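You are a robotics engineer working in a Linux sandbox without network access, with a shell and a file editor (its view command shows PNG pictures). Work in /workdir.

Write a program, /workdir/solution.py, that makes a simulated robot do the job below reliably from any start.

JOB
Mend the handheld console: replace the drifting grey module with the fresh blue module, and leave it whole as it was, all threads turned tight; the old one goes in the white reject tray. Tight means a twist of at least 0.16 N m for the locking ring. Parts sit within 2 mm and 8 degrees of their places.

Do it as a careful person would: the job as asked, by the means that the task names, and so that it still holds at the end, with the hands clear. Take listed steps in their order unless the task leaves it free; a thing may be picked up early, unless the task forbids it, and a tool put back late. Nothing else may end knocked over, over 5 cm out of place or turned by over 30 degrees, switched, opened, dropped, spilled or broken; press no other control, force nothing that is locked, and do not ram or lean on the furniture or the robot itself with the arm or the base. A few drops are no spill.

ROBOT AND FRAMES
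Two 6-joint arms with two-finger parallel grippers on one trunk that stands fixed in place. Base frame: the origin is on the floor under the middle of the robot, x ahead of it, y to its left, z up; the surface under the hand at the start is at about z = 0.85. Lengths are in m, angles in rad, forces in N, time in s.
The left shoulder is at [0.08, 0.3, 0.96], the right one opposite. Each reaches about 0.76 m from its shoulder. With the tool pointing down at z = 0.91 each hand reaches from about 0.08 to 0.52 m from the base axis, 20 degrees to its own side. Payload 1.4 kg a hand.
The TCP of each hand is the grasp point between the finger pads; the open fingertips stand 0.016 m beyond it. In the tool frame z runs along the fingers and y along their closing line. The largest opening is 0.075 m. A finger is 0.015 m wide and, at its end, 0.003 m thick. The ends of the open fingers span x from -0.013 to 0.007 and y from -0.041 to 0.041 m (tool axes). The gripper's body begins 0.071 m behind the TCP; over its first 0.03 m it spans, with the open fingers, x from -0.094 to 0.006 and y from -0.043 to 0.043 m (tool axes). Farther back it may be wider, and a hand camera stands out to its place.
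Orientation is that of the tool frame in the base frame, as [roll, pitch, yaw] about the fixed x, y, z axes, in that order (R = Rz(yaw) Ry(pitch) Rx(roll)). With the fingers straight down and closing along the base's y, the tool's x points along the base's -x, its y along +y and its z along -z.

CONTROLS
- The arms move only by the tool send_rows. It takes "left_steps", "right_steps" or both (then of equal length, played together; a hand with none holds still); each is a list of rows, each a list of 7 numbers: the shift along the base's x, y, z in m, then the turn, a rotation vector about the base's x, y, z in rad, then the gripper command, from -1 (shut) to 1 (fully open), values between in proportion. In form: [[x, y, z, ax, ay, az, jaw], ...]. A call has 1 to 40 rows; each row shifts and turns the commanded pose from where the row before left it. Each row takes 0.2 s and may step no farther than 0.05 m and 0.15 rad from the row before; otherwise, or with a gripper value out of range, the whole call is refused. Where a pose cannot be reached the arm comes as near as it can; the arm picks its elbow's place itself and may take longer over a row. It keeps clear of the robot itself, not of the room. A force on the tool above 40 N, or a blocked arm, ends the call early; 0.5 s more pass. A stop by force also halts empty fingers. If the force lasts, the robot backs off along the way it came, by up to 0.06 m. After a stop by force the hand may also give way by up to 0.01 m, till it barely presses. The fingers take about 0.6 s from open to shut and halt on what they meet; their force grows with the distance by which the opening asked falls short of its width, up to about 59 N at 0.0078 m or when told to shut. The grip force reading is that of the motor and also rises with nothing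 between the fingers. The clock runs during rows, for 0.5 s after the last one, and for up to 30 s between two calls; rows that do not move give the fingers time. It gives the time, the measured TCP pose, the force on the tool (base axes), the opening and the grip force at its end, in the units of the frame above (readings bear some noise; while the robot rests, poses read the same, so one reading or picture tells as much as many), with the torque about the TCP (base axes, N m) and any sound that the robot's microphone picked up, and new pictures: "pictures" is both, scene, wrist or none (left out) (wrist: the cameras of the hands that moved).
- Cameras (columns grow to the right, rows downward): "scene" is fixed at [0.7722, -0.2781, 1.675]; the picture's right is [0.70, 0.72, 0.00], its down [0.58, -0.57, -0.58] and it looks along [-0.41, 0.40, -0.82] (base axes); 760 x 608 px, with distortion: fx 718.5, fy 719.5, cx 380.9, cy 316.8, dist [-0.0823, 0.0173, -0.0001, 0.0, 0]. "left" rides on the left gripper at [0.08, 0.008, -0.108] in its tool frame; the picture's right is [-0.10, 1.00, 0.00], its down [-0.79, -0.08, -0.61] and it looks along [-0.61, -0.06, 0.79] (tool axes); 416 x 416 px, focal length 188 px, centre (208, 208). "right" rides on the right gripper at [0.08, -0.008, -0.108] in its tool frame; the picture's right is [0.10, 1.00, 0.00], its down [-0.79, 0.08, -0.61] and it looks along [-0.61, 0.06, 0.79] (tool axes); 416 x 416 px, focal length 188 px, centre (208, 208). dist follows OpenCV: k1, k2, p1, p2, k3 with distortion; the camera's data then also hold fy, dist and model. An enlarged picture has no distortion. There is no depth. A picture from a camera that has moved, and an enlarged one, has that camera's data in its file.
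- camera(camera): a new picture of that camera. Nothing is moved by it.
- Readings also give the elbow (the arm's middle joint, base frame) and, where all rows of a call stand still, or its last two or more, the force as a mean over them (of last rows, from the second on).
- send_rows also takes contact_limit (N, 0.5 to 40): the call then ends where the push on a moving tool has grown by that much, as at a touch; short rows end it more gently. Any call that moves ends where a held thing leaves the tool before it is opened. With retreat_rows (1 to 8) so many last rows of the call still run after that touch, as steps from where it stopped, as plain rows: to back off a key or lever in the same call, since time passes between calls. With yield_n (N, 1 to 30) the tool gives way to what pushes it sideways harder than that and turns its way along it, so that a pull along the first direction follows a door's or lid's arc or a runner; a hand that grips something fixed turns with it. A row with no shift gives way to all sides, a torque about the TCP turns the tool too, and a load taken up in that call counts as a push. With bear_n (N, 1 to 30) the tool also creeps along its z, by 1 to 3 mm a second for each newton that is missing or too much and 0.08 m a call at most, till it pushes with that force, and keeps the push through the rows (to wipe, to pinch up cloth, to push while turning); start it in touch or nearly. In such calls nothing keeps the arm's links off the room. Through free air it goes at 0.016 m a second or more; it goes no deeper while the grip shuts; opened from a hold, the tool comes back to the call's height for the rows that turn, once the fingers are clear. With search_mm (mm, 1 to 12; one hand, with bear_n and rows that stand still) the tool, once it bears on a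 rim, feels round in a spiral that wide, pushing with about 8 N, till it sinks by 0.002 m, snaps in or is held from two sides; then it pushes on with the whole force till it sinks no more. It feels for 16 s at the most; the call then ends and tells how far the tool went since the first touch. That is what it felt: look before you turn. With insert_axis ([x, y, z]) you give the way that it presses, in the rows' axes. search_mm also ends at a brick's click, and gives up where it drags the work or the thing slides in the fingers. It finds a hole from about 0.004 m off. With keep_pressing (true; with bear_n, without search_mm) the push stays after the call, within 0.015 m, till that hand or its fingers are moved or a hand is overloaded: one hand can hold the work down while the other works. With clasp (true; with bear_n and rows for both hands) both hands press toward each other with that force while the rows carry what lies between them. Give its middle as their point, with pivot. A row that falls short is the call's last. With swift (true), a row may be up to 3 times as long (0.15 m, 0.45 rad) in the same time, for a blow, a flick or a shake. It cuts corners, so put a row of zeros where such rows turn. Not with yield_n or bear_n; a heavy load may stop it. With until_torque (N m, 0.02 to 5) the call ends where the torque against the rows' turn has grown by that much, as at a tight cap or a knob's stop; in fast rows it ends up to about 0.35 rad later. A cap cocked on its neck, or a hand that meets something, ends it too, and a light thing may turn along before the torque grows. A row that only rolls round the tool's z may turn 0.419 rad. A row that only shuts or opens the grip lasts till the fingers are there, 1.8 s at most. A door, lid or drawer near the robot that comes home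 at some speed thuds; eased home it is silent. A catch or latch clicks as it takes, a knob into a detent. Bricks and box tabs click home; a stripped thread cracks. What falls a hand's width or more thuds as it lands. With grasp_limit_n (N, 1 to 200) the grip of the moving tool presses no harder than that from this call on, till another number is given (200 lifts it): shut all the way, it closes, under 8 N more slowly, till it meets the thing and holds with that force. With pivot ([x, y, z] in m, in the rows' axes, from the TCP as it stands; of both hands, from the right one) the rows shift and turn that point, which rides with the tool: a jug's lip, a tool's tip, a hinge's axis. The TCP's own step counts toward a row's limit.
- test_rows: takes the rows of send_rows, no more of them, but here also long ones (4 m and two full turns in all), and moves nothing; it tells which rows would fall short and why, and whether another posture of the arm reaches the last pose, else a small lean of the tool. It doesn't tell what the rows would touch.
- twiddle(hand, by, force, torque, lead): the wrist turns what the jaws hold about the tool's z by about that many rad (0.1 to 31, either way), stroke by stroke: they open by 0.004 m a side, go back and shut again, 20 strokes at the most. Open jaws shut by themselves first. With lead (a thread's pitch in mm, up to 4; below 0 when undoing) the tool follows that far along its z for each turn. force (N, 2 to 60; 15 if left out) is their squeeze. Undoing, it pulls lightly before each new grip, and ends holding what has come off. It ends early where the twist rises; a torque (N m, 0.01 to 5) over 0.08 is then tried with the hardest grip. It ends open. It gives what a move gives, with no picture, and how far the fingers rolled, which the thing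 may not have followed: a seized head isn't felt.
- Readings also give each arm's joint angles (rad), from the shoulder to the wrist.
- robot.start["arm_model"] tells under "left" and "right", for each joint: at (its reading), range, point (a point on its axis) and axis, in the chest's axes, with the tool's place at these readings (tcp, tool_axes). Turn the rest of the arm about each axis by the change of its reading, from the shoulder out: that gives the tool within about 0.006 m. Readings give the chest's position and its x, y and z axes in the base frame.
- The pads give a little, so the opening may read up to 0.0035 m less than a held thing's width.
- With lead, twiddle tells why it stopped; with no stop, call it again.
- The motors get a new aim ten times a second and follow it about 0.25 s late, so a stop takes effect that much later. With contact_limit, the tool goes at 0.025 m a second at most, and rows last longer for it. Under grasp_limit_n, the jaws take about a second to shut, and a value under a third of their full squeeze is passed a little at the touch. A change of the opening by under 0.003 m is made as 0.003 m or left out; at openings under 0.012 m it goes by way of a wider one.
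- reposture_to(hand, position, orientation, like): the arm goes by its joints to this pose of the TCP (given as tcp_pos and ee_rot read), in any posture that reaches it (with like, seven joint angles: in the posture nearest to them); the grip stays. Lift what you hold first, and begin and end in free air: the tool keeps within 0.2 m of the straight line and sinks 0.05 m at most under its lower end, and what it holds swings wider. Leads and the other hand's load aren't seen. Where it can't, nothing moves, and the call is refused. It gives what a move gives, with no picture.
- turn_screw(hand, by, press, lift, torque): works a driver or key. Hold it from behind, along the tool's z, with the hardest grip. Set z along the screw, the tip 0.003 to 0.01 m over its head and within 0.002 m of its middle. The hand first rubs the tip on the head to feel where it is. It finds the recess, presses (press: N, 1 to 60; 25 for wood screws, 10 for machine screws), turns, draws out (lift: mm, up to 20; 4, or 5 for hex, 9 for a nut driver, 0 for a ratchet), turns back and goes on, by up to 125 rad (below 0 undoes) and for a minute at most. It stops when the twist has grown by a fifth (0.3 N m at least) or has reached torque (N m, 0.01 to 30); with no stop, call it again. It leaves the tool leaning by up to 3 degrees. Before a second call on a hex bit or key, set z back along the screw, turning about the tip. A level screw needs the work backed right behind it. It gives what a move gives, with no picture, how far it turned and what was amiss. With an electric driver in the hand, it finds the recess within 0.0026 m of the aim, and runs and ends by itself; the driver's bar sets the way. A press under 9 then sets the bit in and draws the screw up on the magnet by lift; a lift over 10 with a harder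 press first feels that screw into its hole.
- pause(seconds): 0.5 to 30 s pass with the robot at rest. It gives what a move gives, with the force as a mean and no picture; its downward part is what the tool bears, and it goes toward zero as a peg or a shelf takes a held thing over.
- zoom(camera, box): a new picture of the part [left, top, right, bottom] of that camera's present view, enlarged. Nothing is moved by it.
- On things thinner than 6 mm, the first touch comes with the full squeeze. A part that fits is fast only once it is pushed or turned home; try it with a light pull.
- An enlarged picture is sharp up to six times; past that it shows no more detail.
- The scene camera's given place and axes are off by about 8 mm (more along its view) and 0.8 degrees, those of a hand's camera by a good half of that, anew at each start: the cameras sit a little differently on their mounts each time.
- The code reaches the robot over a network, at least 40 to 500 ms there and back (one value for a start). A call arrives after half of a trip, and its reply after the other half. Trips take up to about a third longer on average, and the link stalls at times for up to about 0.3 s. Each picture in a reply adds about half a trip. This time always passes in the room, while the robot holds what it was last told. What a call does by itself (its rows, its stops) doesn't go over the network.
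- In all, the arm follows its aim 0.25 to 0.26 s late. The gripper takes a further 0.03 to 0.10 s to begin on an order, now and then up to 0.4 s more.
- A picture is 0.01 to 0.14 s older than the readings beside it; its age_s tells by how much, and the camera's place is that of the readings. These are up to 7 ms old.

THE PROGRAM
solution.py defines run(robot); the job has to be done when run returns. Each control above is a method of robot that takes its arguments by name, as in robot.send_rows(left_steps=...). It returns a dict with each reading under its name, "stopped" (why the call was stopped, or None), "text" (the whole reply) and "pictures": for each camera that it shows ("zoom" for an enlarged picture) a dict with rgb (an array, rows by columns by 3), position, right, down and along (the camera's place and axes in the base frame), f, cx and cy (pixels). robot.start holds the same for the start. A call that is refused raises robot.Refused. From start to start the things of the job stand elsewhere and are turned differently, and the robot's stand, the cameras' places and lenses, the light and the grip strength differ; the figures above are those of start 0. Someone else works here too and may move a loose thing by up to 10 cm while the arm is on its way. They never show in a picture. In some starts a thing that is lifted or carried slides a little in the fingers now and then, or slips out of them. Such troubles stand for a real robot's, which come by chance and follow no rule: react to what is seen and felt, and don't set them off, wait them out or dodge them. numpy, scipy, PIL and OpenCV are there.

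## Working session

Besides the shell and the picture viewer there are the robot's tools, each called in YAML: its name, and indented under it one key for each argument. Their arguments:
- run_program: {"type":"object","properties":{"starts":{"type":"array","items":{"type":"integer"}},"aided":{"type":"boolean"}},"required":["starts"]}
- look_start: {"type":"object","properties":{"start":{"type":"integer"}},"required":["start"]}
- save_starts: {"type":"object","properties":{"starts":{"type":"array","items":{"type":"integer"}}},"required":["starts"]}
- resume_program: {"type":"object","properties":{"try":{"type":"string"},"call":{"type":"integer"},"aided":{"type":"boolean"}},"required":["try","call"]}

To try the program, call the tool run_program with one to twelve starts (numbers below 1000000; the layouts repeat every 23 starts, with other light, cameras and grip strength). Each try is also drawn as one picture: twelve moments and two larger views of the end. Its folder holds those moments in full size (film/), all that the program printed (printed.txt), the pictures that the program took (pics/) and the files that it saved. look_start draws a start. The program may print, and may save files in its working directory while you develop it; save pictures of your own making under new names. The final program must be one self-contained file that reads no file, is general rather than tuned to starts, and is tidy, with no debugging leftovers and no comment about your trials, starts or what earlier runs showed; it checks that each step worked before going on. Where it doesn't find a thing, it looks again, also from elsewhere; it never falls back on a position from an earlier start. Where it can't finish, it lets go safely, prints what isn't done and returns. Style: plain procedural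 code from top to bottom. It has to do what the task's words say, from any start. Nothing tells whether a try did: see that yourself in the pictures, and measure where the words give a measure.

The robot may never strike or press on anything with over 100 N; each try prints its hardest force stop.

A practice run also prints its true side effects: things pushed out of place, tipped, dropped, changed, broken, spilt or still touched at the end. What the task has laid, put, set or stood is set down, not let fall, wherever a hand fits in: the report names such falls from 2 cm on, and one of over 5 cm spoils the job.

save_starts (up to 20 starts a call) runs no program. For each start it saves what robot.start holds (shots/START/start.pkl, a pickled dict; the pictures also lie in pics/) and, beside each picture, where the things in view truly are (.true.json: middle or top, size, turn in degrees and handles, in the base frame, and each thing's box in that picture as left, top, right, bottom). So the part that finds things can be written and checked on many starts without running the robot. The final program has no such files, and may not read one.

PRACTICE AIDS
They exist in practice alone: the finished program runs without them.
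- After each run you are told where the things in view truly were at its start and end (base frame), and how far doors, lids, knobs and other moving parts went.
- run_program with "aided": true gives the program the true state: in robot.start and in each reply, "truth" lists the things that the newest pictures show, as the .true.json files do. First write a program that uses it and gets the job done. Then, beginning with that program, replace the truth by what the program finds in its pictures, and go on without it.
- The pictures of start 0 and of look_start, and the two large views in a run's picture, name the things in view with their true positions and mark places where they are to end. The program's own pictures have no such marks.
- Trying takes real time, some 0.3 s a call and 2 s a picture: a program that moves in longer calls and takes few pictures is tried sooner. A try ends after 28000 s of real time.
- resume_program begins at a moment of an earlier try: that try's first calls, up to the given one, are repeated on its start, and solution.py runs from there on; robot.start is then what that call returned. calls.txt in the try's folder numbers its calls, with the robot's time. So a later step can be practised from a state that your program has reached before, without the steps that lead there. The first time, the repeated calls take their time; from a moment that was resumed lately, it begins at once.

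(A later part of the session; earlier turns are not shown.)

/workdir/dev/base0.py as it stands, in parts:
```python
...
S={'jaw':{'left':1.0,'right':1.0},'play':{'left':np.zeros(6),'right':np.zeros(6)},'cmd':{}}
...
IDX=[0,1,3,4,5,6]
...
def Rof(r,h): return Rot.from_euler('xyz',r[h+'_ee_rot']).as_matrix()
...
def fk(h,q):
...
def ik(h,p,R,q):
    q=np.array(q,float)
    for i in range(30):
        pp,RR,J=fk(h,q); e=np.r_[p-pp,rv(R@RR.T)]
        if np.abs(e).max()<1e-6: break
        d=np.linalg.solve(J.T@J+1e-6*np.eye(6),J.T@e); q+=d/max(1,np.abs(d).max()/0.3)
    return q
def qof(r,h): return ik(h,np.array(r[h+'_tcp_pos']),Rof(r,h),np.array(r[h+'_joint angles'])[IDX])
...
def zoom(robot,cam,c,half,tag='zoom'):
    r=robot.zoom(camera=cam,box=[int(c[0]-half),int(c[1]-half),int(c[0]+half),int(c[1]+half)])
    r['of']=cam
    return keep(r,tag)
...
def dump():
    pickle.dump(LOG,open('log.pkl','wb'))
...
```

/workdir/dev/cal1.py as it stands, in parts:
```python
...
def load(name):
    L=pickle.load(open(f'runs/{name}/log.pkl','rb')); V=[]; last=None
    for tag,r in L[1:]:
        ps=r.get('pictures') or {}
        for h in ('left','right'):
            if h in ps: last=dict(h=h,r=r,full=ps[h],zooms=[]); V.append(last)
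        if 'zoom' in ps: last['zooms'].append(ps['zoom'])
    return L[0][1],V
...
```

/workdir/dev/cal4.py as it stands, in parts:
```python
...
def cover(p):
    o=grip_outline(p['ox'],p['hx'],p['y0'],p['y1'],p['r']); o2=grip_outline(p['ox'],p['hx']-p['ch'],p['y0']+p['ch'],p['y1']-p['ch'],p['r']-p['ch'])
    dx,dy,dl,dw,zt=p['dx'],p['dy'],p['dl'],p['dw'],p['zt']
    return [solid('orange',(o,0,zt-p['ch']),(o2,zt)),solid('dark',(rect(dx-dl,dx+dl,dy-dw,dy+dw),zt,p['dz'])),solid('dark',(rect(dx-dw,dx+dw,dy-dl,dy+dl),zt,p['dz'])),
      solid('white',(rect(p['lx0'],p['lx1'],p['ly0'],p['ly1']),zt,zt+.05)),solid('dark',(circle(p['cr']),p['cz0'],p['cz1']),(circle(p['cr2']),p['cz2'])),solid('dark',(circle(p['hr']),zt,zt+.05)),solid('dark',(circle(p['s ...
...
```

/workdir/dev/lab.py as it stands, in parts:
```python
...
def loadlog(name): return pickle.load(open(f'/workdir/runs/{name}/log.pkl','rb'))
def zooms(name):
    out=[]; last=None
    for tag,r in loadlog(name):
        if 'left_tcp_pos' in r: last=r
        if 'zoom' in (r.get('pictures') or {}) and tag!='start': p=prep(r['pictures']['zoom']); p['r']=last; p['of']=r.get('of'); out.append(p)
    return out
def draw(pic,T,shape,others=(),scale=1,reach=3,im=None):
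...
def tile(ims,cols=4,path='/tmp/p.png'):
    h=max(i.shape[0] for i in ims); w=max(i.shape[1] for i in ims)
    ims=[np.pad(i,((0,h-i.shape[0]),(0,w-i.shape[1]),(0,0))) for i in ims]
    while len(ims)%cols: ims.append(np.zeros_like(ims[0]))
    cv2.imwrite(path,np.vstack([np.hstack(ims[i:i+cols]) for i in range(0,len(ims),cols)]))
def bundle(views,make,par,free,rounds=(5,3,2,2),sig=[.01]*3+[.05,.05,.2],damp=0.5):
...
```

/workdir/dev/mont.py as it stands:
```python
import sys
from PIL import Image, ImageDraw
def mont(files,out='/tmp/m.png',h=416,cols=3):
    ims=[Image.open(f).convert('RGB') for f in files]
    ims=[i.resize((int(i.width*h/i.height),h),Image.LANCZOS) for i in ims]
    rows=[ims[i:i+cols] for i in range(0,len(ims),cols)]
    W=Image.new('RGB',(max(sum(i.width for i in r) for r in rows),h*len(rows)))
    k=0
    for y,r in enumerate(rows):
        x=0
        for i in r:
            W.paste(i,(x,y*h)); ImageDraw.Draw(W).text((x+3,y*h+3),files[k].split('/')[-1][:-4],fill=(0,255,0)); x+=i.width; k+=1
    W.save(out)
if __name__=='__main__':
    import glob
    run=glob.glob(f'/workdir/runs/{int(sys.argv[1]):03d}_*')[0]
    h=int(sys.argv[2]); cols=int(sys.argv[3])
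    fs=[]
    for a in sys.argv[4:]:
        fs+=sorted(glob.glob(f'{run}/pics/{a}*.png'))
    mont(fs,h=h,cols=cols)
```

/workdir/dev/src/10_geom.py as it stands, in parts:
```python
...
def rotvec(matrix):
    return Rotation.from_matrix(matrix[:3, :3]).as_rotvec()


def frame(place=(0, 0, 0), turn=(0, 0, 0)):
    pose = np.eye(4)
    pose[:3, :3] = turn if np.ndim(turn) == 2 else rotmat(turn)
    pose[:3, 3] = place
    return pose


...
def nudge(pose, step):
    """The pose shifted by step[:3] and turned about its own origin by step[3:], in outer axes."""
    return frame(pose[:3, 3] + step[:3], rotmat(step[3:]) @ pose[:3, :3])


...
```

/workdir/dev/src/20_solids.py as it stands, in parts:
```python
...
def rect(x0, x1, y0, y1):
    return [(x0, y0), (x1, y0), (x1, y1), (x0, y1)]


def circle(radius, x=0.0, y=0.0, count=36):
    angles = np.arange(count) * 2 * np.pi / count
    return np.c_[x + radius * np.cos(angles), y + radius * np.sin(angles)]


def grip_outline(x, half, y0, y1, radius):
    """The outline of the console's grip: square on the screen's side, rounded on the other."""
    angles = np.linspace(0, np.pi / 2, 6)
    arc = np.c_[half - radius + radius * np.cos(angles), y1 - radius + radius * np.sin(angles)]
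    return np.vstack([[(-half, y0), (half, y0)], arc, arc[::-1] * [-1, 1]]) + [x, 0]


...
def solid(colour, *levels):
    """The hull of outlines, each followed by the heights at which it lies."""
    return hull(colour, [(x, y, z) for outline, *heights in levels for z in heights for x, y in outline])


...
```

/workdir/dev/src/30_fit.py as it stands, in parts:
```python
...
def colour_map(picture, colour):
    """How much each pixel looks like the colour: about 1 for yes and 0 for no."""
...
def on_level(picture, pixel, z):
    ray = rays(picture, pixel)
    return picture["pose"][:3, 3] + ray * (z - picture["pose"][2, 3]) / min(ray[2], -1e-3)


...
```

resume_program:
  try: "013_start0"
  call: 204
  aided: true

```text
start 0: the program ran to its end; ended at 359 s after 67 calls; force stops 0; side effects: none; picture: runs/018_start0/film.png
truly, at the start (base frame, m): fresh blue module middle [0.521, 0.292, 0.861], turned 77.0 degrees; console grip cover middle [0.42, 0.111, 0.874], turned -90.0 degrees; console thumb cap middle [0.432, 0.111, 0.887], turned -90.0 degrees; white reject tray top [0.41, -0.185, 0.854], turned -90.0 degrees; spares tray middle [0.41, 0.225, 0.853], turned -90.0 degrees; white reject tray middle [0.41, -0.185, 0.853], turned -90.0 degrees; rubber stamp middle [0.615, 0.335, 0.889], turned -90.0 degrees; board brush middle [0.595, -0.2, 0.867], turned -10.0 degrees; repair ticket middle [0.587, 0.45, 0.85], turned -90.0 degrees; sponge middle [0.6, 0.17, 0.866]; handheld console middle [0.42, 0.02, 0.873], turned -90.0 degrees; ink pad middle [0.7, 0.445, 0.858], turned -90.0 degrees; flux-stained main board middle [0.613, -0.05, 0.854], turned -90.0 degrees; scrap tray middle [0.72, 0.25, 0.867], turned -90.0 degrees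; worn joystick module middle [0.723, 0.272, 0.863], turned -90.0 degrees; new joystick module middle [0.696, 0.16, 0.863], turned -90.0 degrees
truly, at the end (base frame, m): fresh blue module middle [0.521, 0.292, 0.861], turned 77.0 degrees; locking ring middle [0.425, 0.223, 0.862], turned -93.0 degrees; console grip cover middle [0.398, 0.358, 0.86], turned -92.0 degrees; console thumb cap middle [0.389, 0.252, 0.863], turned -90.0 degrees; drifting grey module middle [0.349, 0.264, 0.864], turned 174.0 degrees; white reject tray top [0.41, -0.185, 0.854], turned -90.0 degrees; spares tray middle [0.41, 0.225, 0.853], turned -90.0 degrees; white reject tray middle [0.41, -0.185, 0.853], turned -90.0 degrees; rubber stamp middle [0.615, 0.335, 0.889], turned -90.0 degrees; repair ticket middle [0.587, 0.45, 0.85], turned -90.0 degrees; sponge middle [0.6, 0.17, 0.866]; board brush middle [0.595, -0.2, 0.867], turned -10.0 degrees; handheld console middle [0.39, -0.01, 0.873], turned -91.0 degrees; ink pad middle [0.7, 0.445, 0.858], turned -90.0 degrees; worn joystick module middle [0.723, 0.272, 0.863], turned -90.0 degrees; scrap tray middle [0.72, 0.25, 0.867], turned -90.0 degrees
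```

```bash
cd /workdir; python3 - <<'E'
import sys,glob; sys.path.insert(0,'dev')
from mont import mont
fs=sorted(glob.glob('runs/018_start0/pics/*zoom.png')); print(len(fs))
mont(fs,h=240,cols=7)
E
```

```text
28
```

View /tmp/m.png

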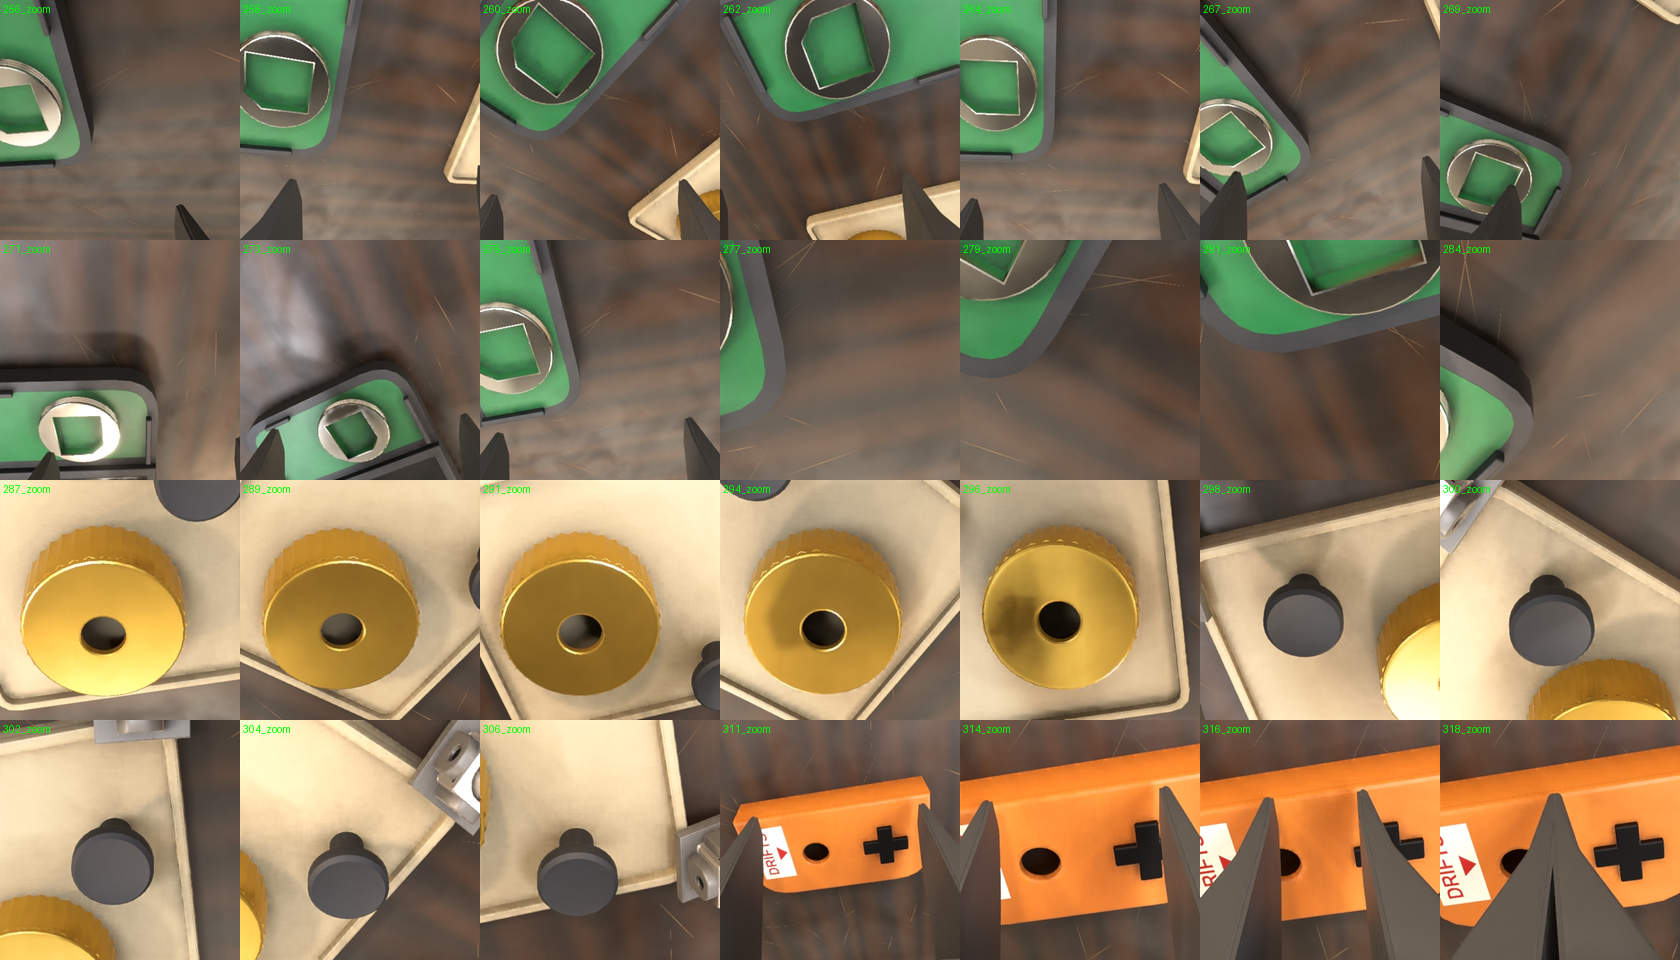

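```bash
cd /workdir
cat > dev/cal6.py <<'E'
exec(open('/workdir/dev/lab.py').read())
Z=zooms('018_start0')
P0=dict(x0=-58,x1=34,y0=-25,y1=23,r=14,br=19,bz=5,px0=-11,px1=11,py0=-12.5,py1=12.5,pc=6,sy=-27,sz=3,
  ax0=34,ax1=36,ay0=-23,ay1=3,lz=3,bx0=-60,bx1=-58,cx0=-44,cx1=-24,cy0=23,cy1=25)
def socket(p):
    o=grip_outline((p['x0']+p['x1'])/2,(p['x1']-p['x0'])/2,p['y0'],p['y1'],p['r'])
    k=[(p['px0'],p['py0']),(p['px1']-p['pc'],p['py0']),(p['px1'],p['py0']+p['pc']),(p['px1'],p['py1']),(p['px0'],p['py1'])]
    return [solid('green',(o,-.05,0)),solid('metal',(circle(p['br']),0,p['bz'])),solid('green',(k,p['bz'],p['bz']+.05)),
      solid('metal',(rect(-62,38,-154,p['sy']),-14,p['sz'])),solid('metal',(rect(p['ax0'],p['ax1'],p['ay0'],p['ay1']),0,p['lz'])),
      solid('metal',(rect(p['bx0'],p['bx1'],p['ay0'],p['ay1']),0,p['lz'])),solid('metal',(rect(p['cx0'],p['cx1'],p['cy0'],p['cy1']),0,p['lz']))]
views=[]
src=[(p,frame([0.402,0.081,0.864])) for p in Z[:10]]+[(p,frame([0.432,0.111,0.864])) for p in zooms('013_start0')[-2:-1]]
for pic,G in src:
    T,q,A=max((fit([pic],socket(P0),nudge(G,[dx,dy,0,0,0,0.06]),[.01]*3+[.04]*3,reach=8*MM) for dx in (0,.006) for dy in (-.004,.003)),key=lambda x:x[1])
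    print(round(q,2),T[:3,3],rotvec(T)/DEG)
    if q>0.3: views.append(dict(pics=[pic],T=T))
par=bundle(views,socket,P0,[k for k in P0 if k not in ('br',)],rounds=(10,8,5,3,3,2,2))
ims=[draw(v['pics'][0],v['T'],socket(par)) for v in views]
tile(ims[:12],4)
E
time python3 dev/cal6.py
```

```text
0.26 [0.4123 0.0801 0.8654] [-1.4915  0.4509  3.3077]
0.69 [0.415  0.075  0.8574] [ 0.58   -0.5531  3.9636]
0.71 [0.4177 0.0787 0.858 ] [ 1.0663 -0.4437  4.9374]
0.62 [0.4168 0.0826 0.859 ] [ 1.0091 -0.6462  4.8343]
0.71 [0.4128 0.0707 0.8595] [1.0076 1.1684 3.6419]
0.67 [0.4095 0.0694 0.8625] [0.363  0.8654 3.1267]
0.47 [0.4078 0.0671 0.8585] [ 0.3288 -0.0925  2.7403]
0.52 [0.4018 0.0698 0.8613] [ 3.2502 -0.1679  3.3626]
0.54 [0.3994 0.073  0.8603] [ 1.4394 -1.6585  3.9114]
0.74 [0.4134 0.0714 0.8623] [0.0878 0.5369 4.2315]
0.55 [0.4413 0.1162 0.8586] [ 0.931  -1.5804  5.0925]
rc 10 median|r| 0.346 q [0.45 0.54 0.64 0.73]
rc 8 median|r| 0.327 q [0.8  0.86 0.94 1.  ]
rc 5 median|r| 0.311 q [0.82 0.89 0.96 1.  ]
rc 3 median|r| 0.29 q [0.82 0.89 0.95 1.  ]
rc 3 median|r| 0.296 q [0.81 0.88 0.96 1.  ]
rc 2 median|r| 0.267 q [0.82 0.88 0.96 1.  ]
rc 2 median|r| 0.262 q [0.82 0.88 0.96 1.  ]
x0=-56.72(0.32) x1=32.14(0.06) y0=-21.44(0.03) y1=21.69(0.02) r=11.40(0.12) bz=4.82(0.05) px0=-10.74(0.02) px1=10.54(0.02) py0=-13.16(0.03) py1=11.14(0.02) pc=5.99(0.05) sy=-27.00(1.41) sz=3.00(1.41) ax0=32.10(0.06) ax1=36.01(1.41) ay0=-18.46(1.40) ay1=6.97(0.65) lz=3.62(0.15) bx0=-60.00(1.41) bx1=-55.17(0.63) cx0=-41.84(0.41) cx1=-26.16(0.10) cy0=21.40(0.04) cy1=24.89(1.41)
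real	0m16.777s
user	0m16.410s
sys	0m0.305s
```

View /tmp/p.png

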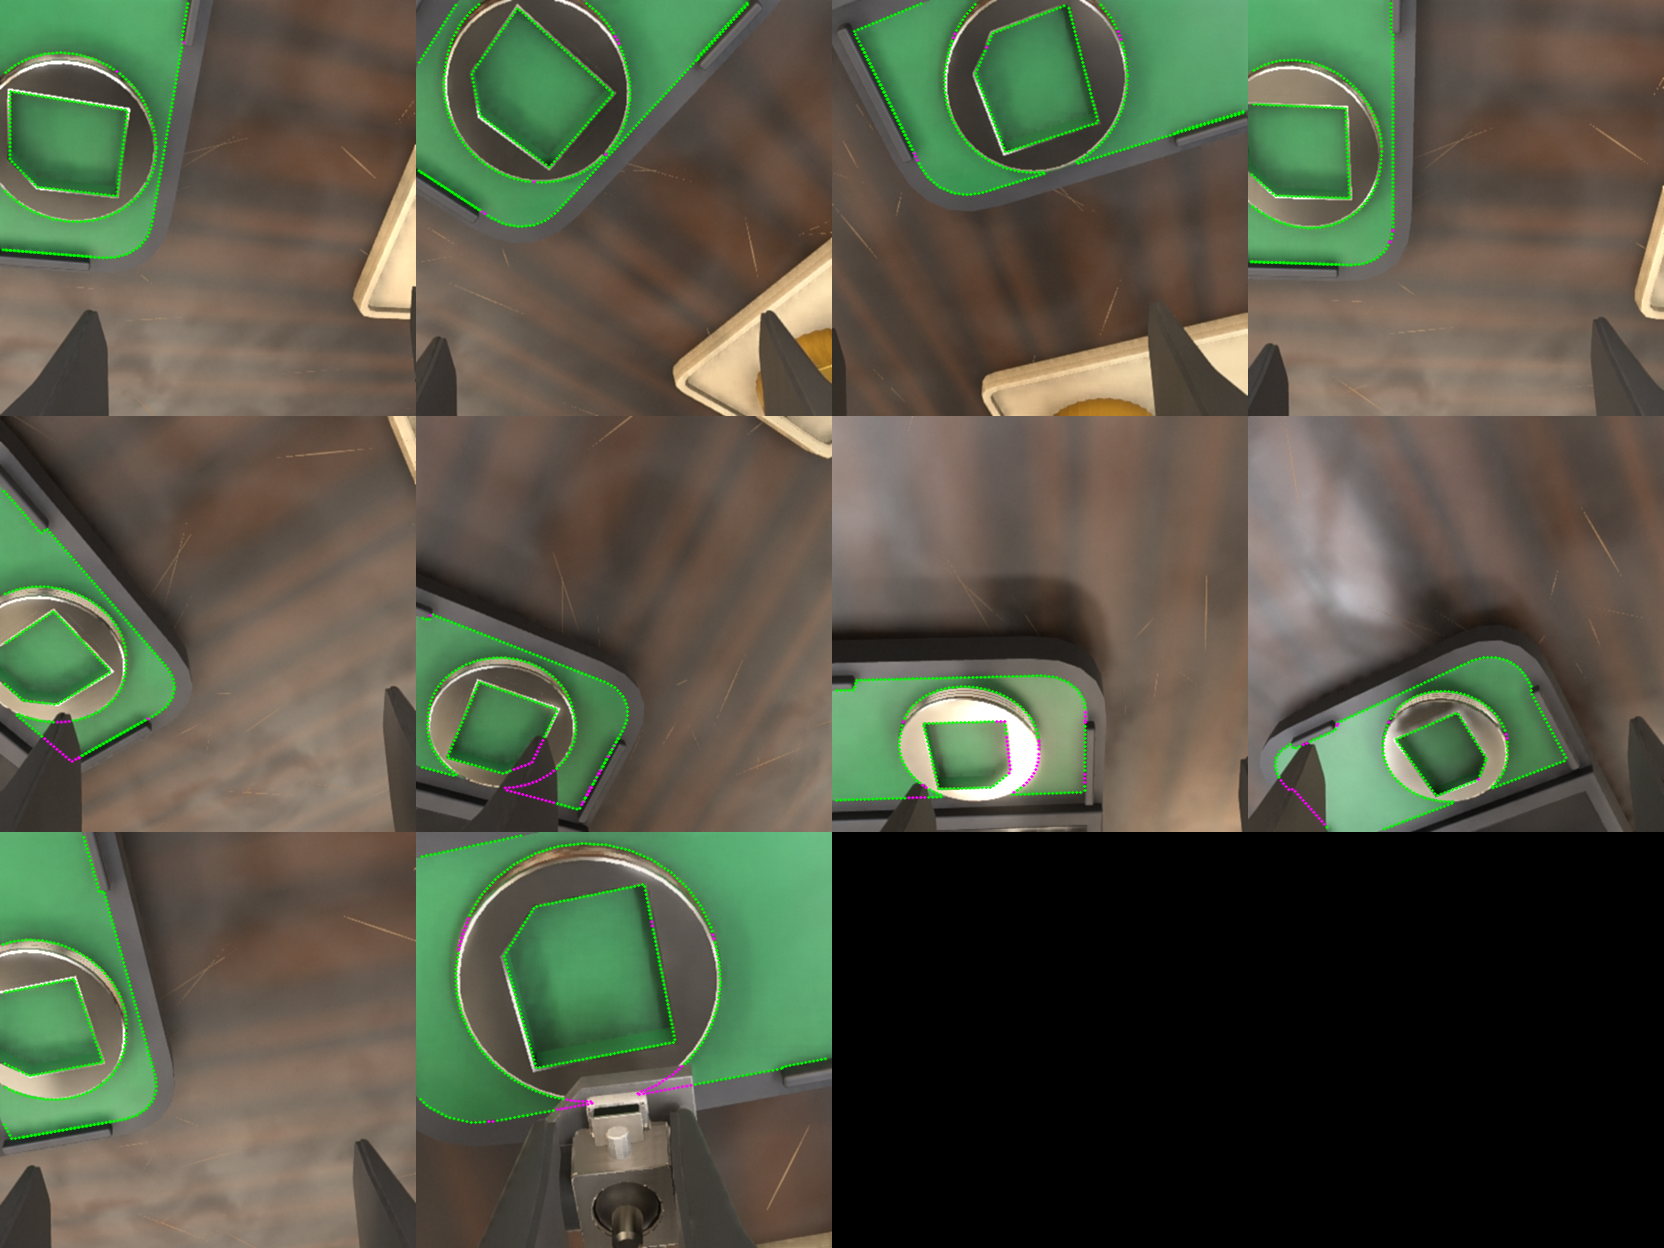

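```bash
cd /workdir
cat > dev/cal5.py <<'E'
exec(open('/workdir/dev/lab.py').read())
P0=dict(x0=-10.4,x1=10.5,y0=-13,cx=6,cy=6,t=3.6,b=6.5,bz=15.2,pw=4.6,pd=9.15,pz=14.7,pz0=4.5,pr=2.3,sw=4,sy=-12,sz=7.3,sr=1.75,st=22.5,ball=4.7,ks=1.9,kz=13,ky=-10.5,ax=-7.2,aw=2.7,az0=7,az1=12)
def module(p):
    y1=p['y0']+24
    o=[(p['x0'],p['y0']),(p['x1']-p['cx'],p['y0']),(p['x1'],p['y0']+p['cy']),(p['x1'],y1),(p['x0'],y1)]
    b,w,r=p['b'],p['pw'],p['pr']
    return [solid('blue',(o,0,p['t'])),solid('grey',(rect(-b,b,-b,b),p['t'],p['bz'])),
      solid('blue',(rect(-w,w,b,p['pd']),p['pz0'],p['pz']-r),(rect(r-w,w-r,b,p['pd']),p['pz'])),
      solid('blue',(rect(b,p['pd'],-w,w),p['pz0'],p['pz']-r),(rect(b,p['pd'],r-w,w-r),p['pz'])),
      solid('metal',(rect(-p['sw'],p['sw'],p['sy'],-b),p['t'],p['sz'])),
      solid('metal',(rect(-p['ks'],p['ks'],p['ky'],-b),p['sz'],p['kz'])),
      solid('grey',(circle(p['sr'],count=16),p['bz'],p['st']-.7),(circle(p['sr']-.7,count=16),p['st'])),
      solid('dark',(circle(p['ball'],count=24),p['bz'],p['bz']+.05))]
if __name__=='__main__':
    views=[]
    for name,c,yaw in (('017_start5',[0.453,0.316,0.85],-13.5),('017_start10',[0.448,0.319,0.854],-2.5)):
        for pic in zooms(name):
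            m=colour_map(pic,'blue')>0.4; ys,xs=np.nonzero(m)
            c=on_level(pic,np.array([xs.mean(),ys.mean()]),c[2]+0.006)-[0,0,0.006]
            T,q,A=max((fit([pic],module(P0),frame(c+[dx,dy,0],UP*yaw*DEG),[.01]*3+[.03,.03,.1],reach=3*MM) for dx in (-.002,.002) for dy in (-.002,.002)),key=lambda x:x[1])
            print(name,round(q,2),T[:3,3],rotvec(T)/DEG)
            if q>0.5: views.append(dict(pics=[pic],T=T,sig=[.01]*3+[.03,.03,.2]))
    par=bundle(views,module,P0,[k for k in P0 if k[0]!='a'],rounds=(5,3,3,2,2))
    tile([draw(v['pics'][0],v['T'],module(par))[40:340,90:400] for v in views[:15]],5)
E
cat > dev/cal7.py <<'E'
exec(open('/workdir/dev/lab.py').read())
Z=zooms('018_start0')
P0=dict(r=22.5,h=16,c=1,hr=6.5,rt=22)
ring=lambda p:[solid('gold',(circle(p['r']),0,p['h']-p['c']),(circle(p['rt']),p['h'])),solid('dark',(circle(p['hr']),p['h'],p['h']+.05))]
views=[]
for pic in Z[14:19]:
    c=on_level(pic,np.array([190,240.]),0.866)-[0,0,0.012]
    T,q,A=fit([pic],ring(P0),frame(c,[0,0,0]),[.01]*3+[.03,.03,.001],reach=8*MM); print(q,T[:3,3]); views.append(dict(pics=[pic],T=T,sig=[.01]*3+[.03,.03,.001]))
par=bundle(views,ring,P0,['h','c','hr','rt']); ims=[draw(v['pics'][0],v['T'],ring(par)) for v in views[:4]]
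P0=dict(r=9.85,z0=14,z1=17.45,sr=4.5)
cap=lambda p:[solid('dark',(circle(p['r']),p['z0'],p['z1'])),solid('dark',(circle(p['sr']),0,p['z0']))]
views=[]
for pic in Z[19:24]:
    m=(pic['smooth'].sum(2)<300).astype(np.uint8); d=cv2.distanceTransform(m[100:380,80:340].copy(),cv2.DIST_L2,3); y,x=np.unravel_index(d.argmax(),d.shape)
    c=on_level(pic,np.array([x+80,y+100.]),0.87)-[0,0,0.016]
    T,q,A=fit([pic],cap(P0),frame(c,[0,0,0]),[.01]*3+[.03,.03,.001],reach=3*MM); print(q,T[:3,3]); views.append(dict(pics=[pic],T=T,sig=[.01]*3+[.03,.03,.001]))
par=bundle(views,cap,P0,['z0','z1','sr']); ims+=[draw(v['pics'][0],v['T'],cap(par)) for v in views[:4]]
tile(ims,4,'/tmp/q.png')
E
python3 dev/cal5.py; python3 dev/cal7.py; python3 -c "
import cv2,numpy as np
a=cv2.imread('/tmp/p.png');b=cv2.imread('/tmp/q.png'); b=cv2.resize(b,(a.shape[1],int(b.shape[0]*a.shape[1]/b.shape[1]))); cv2.imwrite('/tmp/p.png',np.vstack([a[:600],b]))"
```

```text
017_start5 0.2 [0.4441 0.3174 0.8526] [  0.2876  -0.8588 -14.6945]
017_start5 0.84 [0.4463 0.3192 0.8532] [  0.1352  -1.9832 -13.2193]
017_start5 0.71 [0.447  0.3133 0.8531] [  1.3556  -0.3398 -14.0291]
017_start5 0.32 [0.4534 0.3214 0.846 ] [  1.4458   0.8541 -13.2113]
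017_start5 0.85 [0.4542 0.3245 0.8511] [ -1.4982  -2.0582 -13.4541]
017_start5 0.82 [0.4601 0.3221 0.8508] [ -2.1475  -2.5053 -13.8047]
017_start5 0.38 [0.4631 0.3236 0.8497] [ -0.1081  -2.1035 -12.6357]
017_start5 0.41 [0.4642 0.3181 0.8563] [ -0.5078  -1.1135 -14.1354]
017_start10 0.18 [0.4405 0.3174 0.8529] [ 0.2566 -0.3112 -1.7822]
017_start10 0.85 [0.4454 0.3194 0.8562] [ 0.2785 -2.4192 -2.2862]
017_start10 0.73 [0.4486 0.3149 0.8563] [ 0.5374 -0.6923 -2.3656]
017_start10 0.86 [0.4444 0.3195 0.8532] [-0.8534 -3.5414 -2.8193]
017_start10 0.89 [0.4451 0.3234 0.8516] [-2.3108 -2.468  -2.7561]
017_start10 0.77 [0.4496 0.3242 0.8522] [-2.1568 -1.7278 -2.9383]
017_start10 0.35 [0.4525 0.3275 0.8572] [-0.2949 -2.3569 -2.9763]
017_start10 0.85 [0.4525 0.3205 0.8514] [-2.6393 -1.0879 -2.3079]
rc 5 median|r| 0.381 q [0.69 0.81 0.84 0.87]
rc 3 median|r| 0.321 q [0.86 0.87 0.89 0.94]
rc 3 median|r| 0.305 q [0.82 0.88 0.9  0.94]
rc 2 median|r| 0.274 q [0.83 0.88 0.92 0.96]
rc 2 median|r| 0.273 q [0.79 0.88 0.91 0.96]
x0=-10.52(0.02) x1=10.52(0.02) y0=-13.00(0.02) cx=6.03(0.05) cy=5.95(0.06) t=3.22(0.06) b=6.62(0.01) bz=14.14(0.07) pw=4.54(0.03) pd=9.29(0.03) pz=13.60(0.08) pz0=3.86(0.35) pr=2.32(0.07) sw=4.06(0.02) sy=-11.59(0.03) sz=5.16(0.25) sr=1.42(0.02) st=22.86(0.15) ball=4.66(0.01) ks=3.33(0.08) kz=8.52(0.23) ky=-11.36(0.05)
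0.7064846416382252 [0.4331 0.2174 0.8518]
0.8115942028985508 [0.436  0.2236 0.8498]
0.75 [0.4337 0.2311 0.8489]
0.7366548042704626 [0.4266 0.2137 0.849 ]
0.6285714285714286 [0.4191 0.2184 0.8485]
rc 5 median|r| 0.644 q [0.66 0.72 0.73 0.8 ]
rc 3 median|r| 0.541 q [0.72 0.77 0.77 0.82]
rc 2 median|r| 0.451 q [0.73 0.75 0.77 0.81]
rc 2 median|r| 0.447 q [0.74 0.76 0.77 0.82]
h=15.78(0.07) c=2.32(0.10) hr=6.51(0.02) rt=21.67(0.04)
1.0 [0.3848 0.2475 0.8515]
0.8455284552845529 [0.389  0.2464 0.8532]
1.0 [0.3941 0.2478 0.8519]
0.028169014084507043 [0.3961 0.2828 0.855 ]
0.03896103896103896 [0.3962 0.276  0.8552]
rc 5 median|r| 0.112 q [0.03 0.1  1.   1.  ]
rc 3 median|r| 0.114 q [0.03 0.09 1.   1.  ]
rc 2 median|r| 0.11 q [0.03 0.09 1.   1.  ]
rc 2 median|r| 0.11 q [0.04 0.09 1.   1.  ]
z0=13.58(0.24) z1=16.87(0.18) sr=4.43(0.07)
```

View /tmp/p.png

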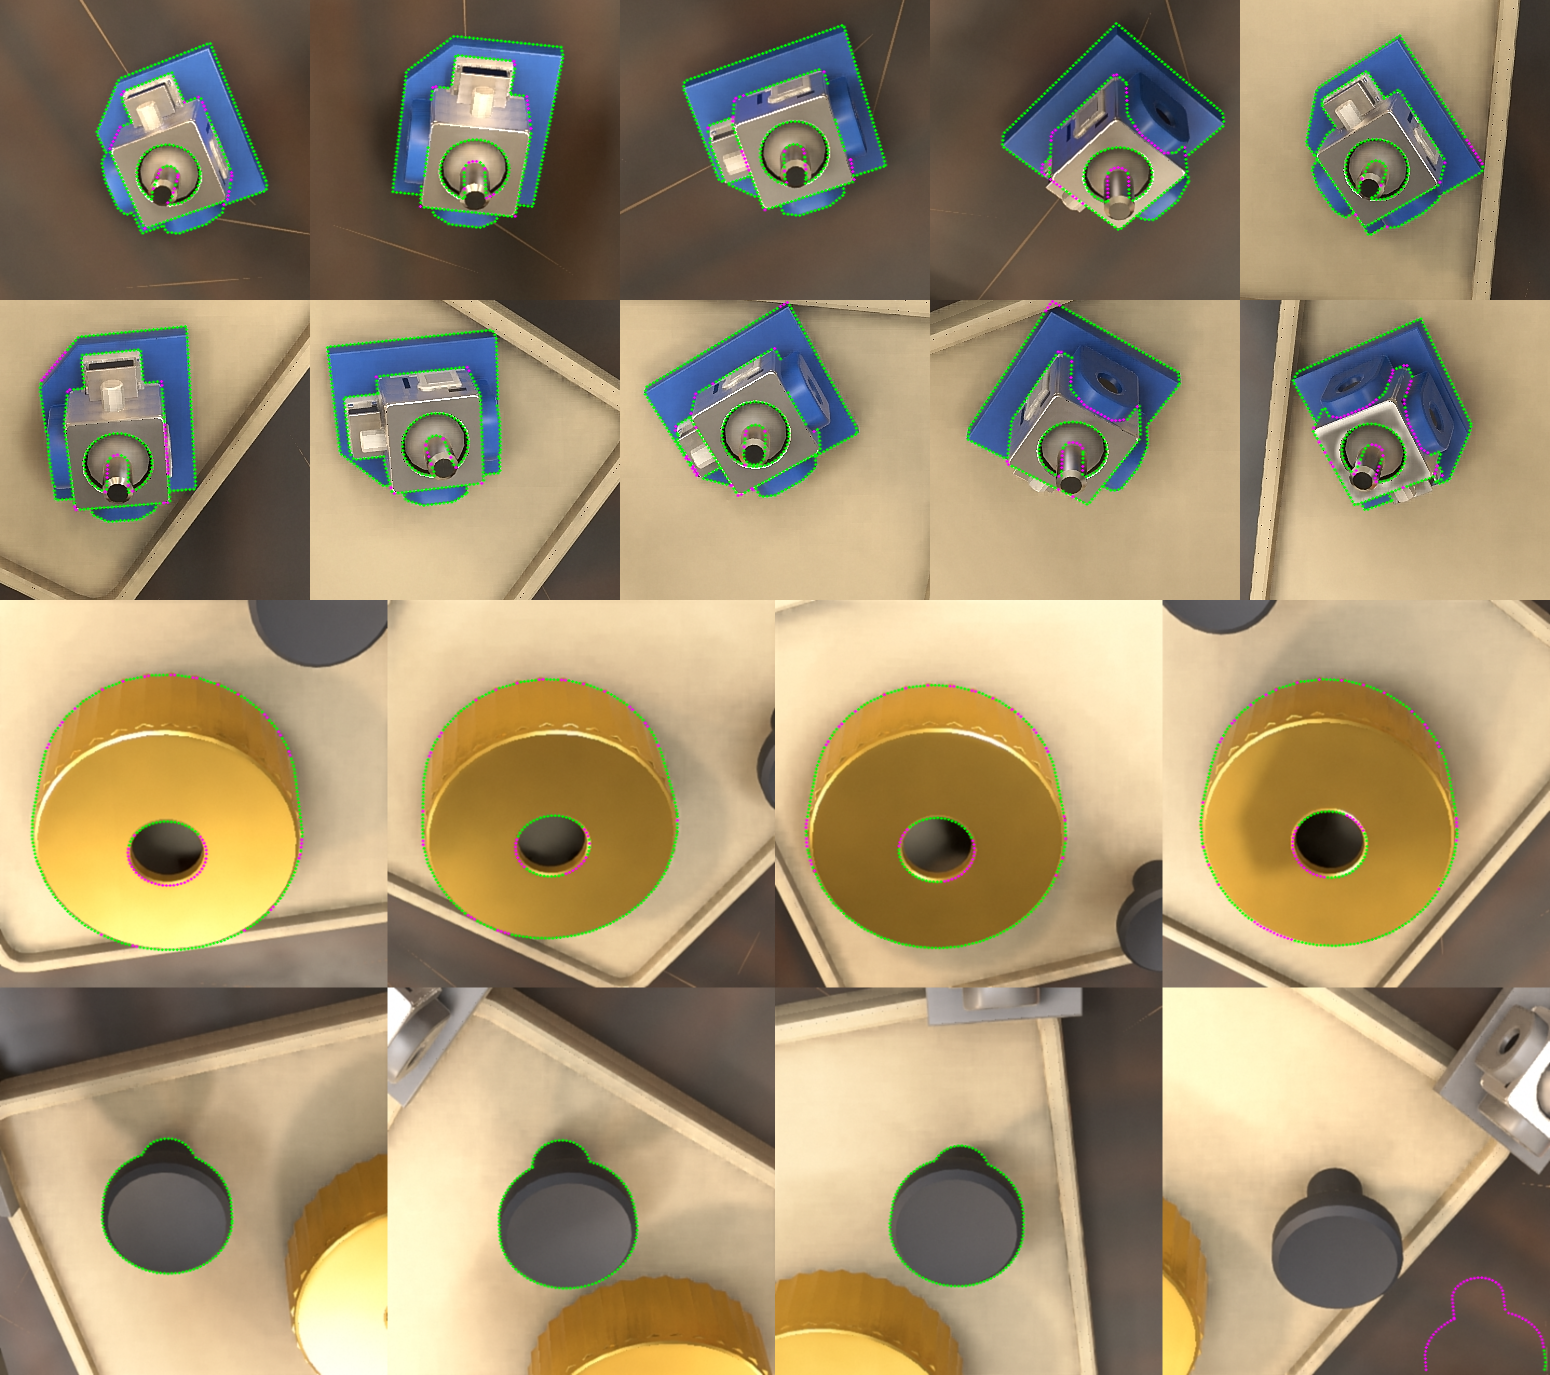

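```bash
cd /workdir
cat > dev/cal8.py <<'E'
exec(open('/workdir/dev/cal4.py').read().split("if __name__")[0])
exec(open('dev/base0.py').read())
np.set_printoptions(precision=1,suppress=True,linewidth=190)
P0.update(y0=-26.66,r=17.6,zt=20.3,ch=1,dl=11.6,dw=3.6,dz=21.9,cr=9.85,cz0=28.15,cz1=31.45,lx0=13.8,lx1=32.1,ly0=-21.1,ly1=13.1,hr=7.4)
out={}
for name in ('014_start0','014_start23','014_start5','014_start16'):
    st=loadlog(name)[0][1]; S['AM']=st['arm_model']; S['CH']=np.array(st['chest position']); D=[]; qp=qof(st,'left')
    for pic in zooms(name):
        if pic['of']!='left' or pic['f']>600: continue
        T,q,A=fit([pic],cover(P0),frame([0.432,0.111,0.864]),[.01]*3+[.1]*3,reach=14*MM)
        T,q,A=fit([pic],cover(P0),T,[.01]*3+[.1]*3,reach=1*MM)
        r=pic['r']; qq=qof(r,'left'); H=frame(r['left_tcp_pos'],Rof(r,'left'))
        D.append((qq,inv(H)@pic['pose'],inv(pic['pose'])@T,A,np.sign(qq-qp),np.array(r['left_joint angles'])[IDX])); qp=qq
    out[name]=(S['AM'],S['CH'],D)
pickle.dump(out,open('dev/cal8.pkl','wb'))
print(np.sqrt(np.diag(np.linalg.inv(A)))*1e3)
E
cat > dev/cal9.py <<'E'
exec(open('/workdir/dev/lab.py').read())
exec(open('dev/base0.py').read())
np.set_printoptions(precision=1,suppress=True,linewidth=190)
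out=pickle.load(open('dev/cal8.pkl','rb'))
W0=frame([0.432,0.111,0.864]); mounts={}
for name,(AM,CH,D) in out.items():
    S['AM'],S['CH']=AM,CH; M0=D[0][1].copy(); M0[:3,3]=np.mean([d[1][:3,3] for d in D],0); qm=np.mean([d[0] for d in D],0)
    print(name)
    def pred(x,mode,d):
        qq,M,T,A,sg,qj=d
        if 'c' in mode:
            p,R,_=fk('left',qq); qq=ik('left',*(lambda H:(H[:3,3],H[:3,:3]))(frame(p,R)@M@inv(M0)),qq)
        if 'j' in mode: qq=(qq+qj)/2
        dq=x[:6].copy()
        if 'b' in mode: dq=dq+x[18:24]*sg
        if 's' in mode: dq=dq+x[24:30]*(qq-qm)
        if 'h' in mode: dq[5]+=x[30]*np.sin(qq[5])+x[31]*np.cos(qq[5])
        p,R,_=fk('left',qq+dq)
        w=x[12:18]*([1,1,1,1,1,1] if 'w' in mode else [1,1,0,0,0,1])
        return gap(nudge(W0,w),frame(p,R)@nudge(M0,x[6:12])@T)
    sd=np.array([.0005,.0005,.0005,.005,.005,.003])
    def res(x,mode,DD): return np.r_[np.concatenate([pred(x,mode,d)/sd for d in DD]),x/np.r_[.003,.02,.02,.03,.02,.06,[.004]*3,[.006]*3,.01,.01,.004,.01,.01,.02,[.003]*6,[.02]*6,.01,.01]]
    for mode in ('','c','j','w','b','s','h','wbs'):
        s=least_squares(res,np.zeros(32),args=(mode,D),x_scale=1e-3)
        e=s.fun[:-32].reshape(-1,6)*sd*1e3
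        print(' ',mode.ljust(3),'cost %.0f'%s.cost,'rms',np.sqrt((e**2).mean(0)),'dq',s.x[:6]*1e3,'mnt',s.x[6:12]*1e3,'w',s.x[12:18]*1e3,'b' if 'b' in mode else '',s.x[18:24]*1e3 if 'b' in mode else '',s.x[24:30]*1e3 if 's' in mode else '')
        if mode=='wbs': mounts[name]=nudge(M0,s.x[6:12])
pickle.dump(mounts,open('dev/mounts.pkl','wb'))
E
python3 dev/cal8.py; python3 dev/cal9.py
```

```text
[0.1 0.1 0.2 4.5 3.4 1.7]
014_start0
      cost 45 rms [0.6 0.6 0.5 5.2 3.4 3.1] dq [  0.   -0.6   5.4  25.   -3.1 -81.5] mnt [ 3.9  1.9 -3.6  2.6 -2.1  0.4] w [-6.8  1.8 -0.   0.   0.   2.6]   
  c   cost 46 rms [0.7 0.5 0.5 5.2 3.4 3.2] dq [  0.   -1.1   4.2  26.7  -2.7 -82.2] mnt [ 4.   2.  -3.1  4.  -2.1  0.3] w [-7.   2.1 -0.   0.   0.   2.5]   
  j   cost 46 rms [0.7 0.5 0.5 5.1 3.4 3.1] dq [ -0.   -1.1   7.   24.3  -3.2 -82.5] mnt [ 4.   1.8 -3.8  2.5 -2.2  0.4] w [-7.   1.9  0.   0.   0.   1.7]   
  w   cost 44 rms [0.6 0.6 0.4 5.1 3.2 3.1] dq [ -0.    0.    7.1  23.8  -6.5 -80.8] mnt [ 3.9  2.  -3.7  2.7 -1.9  0.3] w [-7.4  1.3 -0.5 -3.8  2.9  3.3]   
  b   cost 23 rms [0.5 0.4 0.3 4.1 2.9 1.2] dq [ -0.1   5.9  -1.   24.8  -2.5 -88.2] mnt [ 4.   1.9 -4.7  2.8 -1.6  0.4] w [-5.6  1.5 -0.   0.  -0.  -3.7] b [-3.  -0.1  0.6 -1.  -2.1  0.1] 
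  s   cost 27 rms [0.4 0.4 0.4 4.7 3.3 1.6] dq [ -0.1   1.9   8.1  19.9  -1.9 -84.8] mnt [ 3.   1.7 -5.3  2.6 -1.9  0.4] w [-5.8  1.8  0.  -0.   0.  -0.6]   [-23.9  -2.5  -8.7 -11.3  -5.5   3. ]
  h   cost 44 rms [0.6 0.6 0.5 5.2 3.5 2.8] dq [ -0.   -0.9   5.9  24.8  -3.2 -80.4] mnt [ 3.9  1.9 -3.6  2.5 -2.   0.4] w [-6.8  1.9 -0.   0.  -0.   2.3]   
  wbs cost 16 rms [0.3 0.3 0.2 3.6 2.7 0.8] dq [ -0.1  -3.2   6.9  34.5  -3.7 -88.4] mnt [ 3.4  1.7 -6.   1.7 -2.6  0.5] w [-9.3  3.1  3.1  2.3  8.  -3.9] b [-2.3 -0.3  0.8 -0.7 -2.  -0.4] [-7.6  6.6 -7.6 -6.7 -2.8  1.7]
014_start23
      cost 47 rms [0.4 0.7 0.5 5.5 4.9 3. ] dq [ -0.2   1.6  10.7  18.7  -4.7 -91.3] mnt [-2.8  0.  -1.9 -2.  -1.8  0.9] w [-6.8  1.   0.   0.   0.  -4.9]   
  c   cost 45 rms [0.4 0.7 0.5 5.4 5.1 3.2] dq [ -0.2   3.2   8.7  20.5  -4.9 -90.7] mnt [-2.6 -0.  -1.9 -1.8 -1.8  0.9] w [-6.8  0.8  0.   0.   0.  -4.1]   
  j   cost 46 rms [0.3 0.7 0.6 5.5 5.  2.9] dq [ -0.1   1.   11.6  18.7  -4.4 -87.8] mnt [-2.7  0.3 -1.9 -1.8 -1.9  0.8] w [-7.   1.1  0.   0.   0.  -1.4]   
  w   cost 44 rms [0.3 0.7 0.4 5.3 4.7 3.3] dq [ -0.3   2.3   8.2  24.3 -11.5 -91.2] mnt [-2.8  0.1 -2.2 -2.2 -1.9  0.8] w [-8.3  0.1  0.7 -5.2  6.8 -5.2]   
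  b   cost 28 rms [0.4 0.3 0.4 5.3 4.7 1.8] dq [ -0.1   5.8   6.7  17.9  -5.2 -88. ] mnt [-2.6  0.4 -2.7 -2.4 -1.3  0.7] w [-5.8  0.8 -0.  -0.   0.  -1.2] b [-2.2 -0.9 -0.3 -0.3 -0.8  0.6] 
  s   cost 38 rms [0.4 0.6 0.5 5.4 4.5 1.9] dq [ -0.1   4.6   6.4  20.   -4.2 -88.3] mnt [-3.5  0.2 -1.9 -1.8 -1.9  0.8] w [-5.5  0.7 -0.  -0.   0.  -1.9]   [-23.9 -10.6 -10.4 -12.5  -6.1   3.2]
  h   cost 44 rms [0.4 0.7 0.5 5.4 4.8 2.4] dq [ -0.2   1.3  10.8  19.1  -4.8 -89.3] mnt [-2.8  0.  -1.8 -2.2 -1.9  0.8] w [-6.8  1.  -0.  -0.   0.  -4.2]   
  wbs cost 20 rms [0.2 0.1 0.3 4.8 4.1 1.3] dq [ -0.1   4.7   3.3  23.5 -15.1 -85.3] mnt [-3.1  0.6 -2.5 -2.7 -1.3  0.6] w [-6.9 -1.   1.2 -9.5  6.   1. ] b [-2.2 -0.8 -0.1 -0.1 -1.1 -0. ] [-13.7  -4.5  -5.   -7.4  -2.1   2.5]
014_start5
      cost 41 rms [0.4 0.6 0.4 4.5 2.4 3.6] dq [ 0.1 -7.  15.4 13.1 22.1 45.2] mnt [-4.4 -5.9  2.8  0.9  4.7  1.1] w [-5.3  1.9  0.   0.   0.   3.8]   
  c   cost 40 rms [0.5 0.6 0.4 4.5 2.1 3.3] dq [ 0.1 -9.1 17.8 11.5 22.4 45.6] mnt [-4.5 -5.9  3.   0.8  6.   1.1] w [-5.3  2.   0.   0.   0.   4. ]   
  j   cost 43 rms [0.4 0.7 0.5 4.5 2.4 3.6] dq [ 0.1 -7.  16.  12.4 22.1 46.5] mnt [-4.4 -5.8  2.6  0.9  4.9  1.1] w [-5.3  1.8  0.   0.   0.   5.1]   
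  w   cost 38 rms [0.4 0.6 0.3 4.3 2.  3.8] dq [ 0.1 -7.3 11.5 20.  17.  47.8] mnt [-4.6 -5.6  2.4  1.   4.7  1. ] w [-6.5  1.3  1.5 -4.7  5.4  6.2]   
  b   cost 18 rms [0.4 0.3 0.2 3.8 1.9 1.4] dq [ 0.1  2.9  8.7  9.7 22.9 46.5] mnt [-4.3 -5.8  0.5  1.1  5.   1.1] w [-3.4  1.3  0.  -0.   0.   6.3] b [-2.7 -1.3 -0.5 -0.6 -1.2 -1.3] 
  s   cost 30 rms [0.3 0.5 0.4 4.3 1.7 2.8] dq [ 0.1  7.9 -2.8 16.2 22.3 44.7] mnt [-5.3 -6.1  1.5  1.4  4.6  1.2] w [-1.8  0.3 -0.  -0.   0.   3.3]   [-28.4 -19.3 -12.1 -15.9  -2.8   2.7]
  h   cost 38 rms [0.4 0.6 0.4 4.6 2.4 3.1] dq [ 0.1 -6.7 15.  13.5 22.1 42.4] mnt [-4.3 -5.9  2.8  1.1  4.4  1.1] w [-5.3  1.8  0.  -0.  -0.   3.7]   
  wbs cost 14 rms [0.3 0.3 0.1 3.5 1.6 1.2] dq [ 0.1  4.3  0.6 16.5 18.7 48.4] mnt [-5.  -5.8  0.5  1.2  5.2  1. ] w [-3.1  0.2  1.5 -4.7  2.6  7.7] b [-2.1 -1.3 -0.5 -0.3 -1.1 -1.8] [-14.8  -5.5  -5.9  -9.2  -2.8   2.3]
014_start16
      cost 47 rms [0.7 0.6 0.3 6.  4.4 2.7] dq [  0.   -3.4  12.9 -33.4  -6.9   8.5] mnt [-0.6  0.3 -6.6 -5.9  2.1 -0.2] w [ 4.3 -2.   0.   0.   0.   0.1]   
  c   cost 44 rms [0.6 0.5 0.3 6.2 4.6 2.9] dq [  0.   -5.1  14.1 -33.8  -6.8   8. ] mnt [-0.5  0.3 -6.3 -6.4  2.9 -0.2] w [ 3.8 -1.7  0.   0.   0.   0.9]   
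  j   cost 48 rms [0.7 0.6 0.3 6.1 4.4 2.8] dq [  0.   -4.2  13.8 -33.6  -6.7   8.9] mnt [-0.6  0.4 -6.4 -5.8  2.  -0.2] w [ 4.1 -1.8  0.   0.   0.   0.5]   
  w   cost 45 rms [0.7 0.6 0.3 5.8 4.2 2.6] dq [ -0.   -6.4  11.3 -30.7 -12.    9. ] mnt [-0.8  0.5 -6.5 -5.9  2.5 -0.2] w [ 3.7 -3.   1.5 -6.5  1.5  0.3]   
  b   cost 23 rms [0.3 0.3 0.3 5.8 3.6 1.6] dq [ -0.2   3.2   2.6 -29.7  -6.8   0. ] mnt [-0.8 -0.1 -6.5 -5.6  1.9  0. ] w [ 5.7 -2.6  0.  -0.  -0.  -8. ] b [-2.5 -0.7 -0.1 -0.6 -1.   0.1] 
  s   cost 42 rms [0.6 0.6 0.3 5.1 3.8 2.7] dq [  0.   -6.9   1.3 -18.6  -7.1   9.3] mnt [-1.   0.3 -2.3 -6.4  2.3 -0.2] w [ 4.2 -1.8 -0.  -0.  -0.   0.8]   [ -4.7  -2.9  -6.4 -21.  -21.7   0.3]
  h   cost 47 rms [0.7 0.6 0.3 6.  4.5 2.7] dq [  0.   -3.5  13.  -33.4  -6.9   9.4] mnt [-0.6  0.3 -6.6 -6.   2.  -0.2] w [ 4.2 -2.   0.   0.   0.   0.3]   
  wbs cost 17 rms [0.2 0.2 0.2 4.8 3.  1.2] dq [ -0.2  -6.1  -3.7 -12.8  -9.3  -1. ] mnt [-1.2 -0.2 -3.  -6.   1.9  0. ] w [ 3.9 -2.1  1.8 -1.8  2.6 -9.2] b [-2.3 -0.9 -0.3 -0.4 -0.5 -0.4] [ -1.9   2.4  -5.1 -18.2 -22.6   1.1]
```

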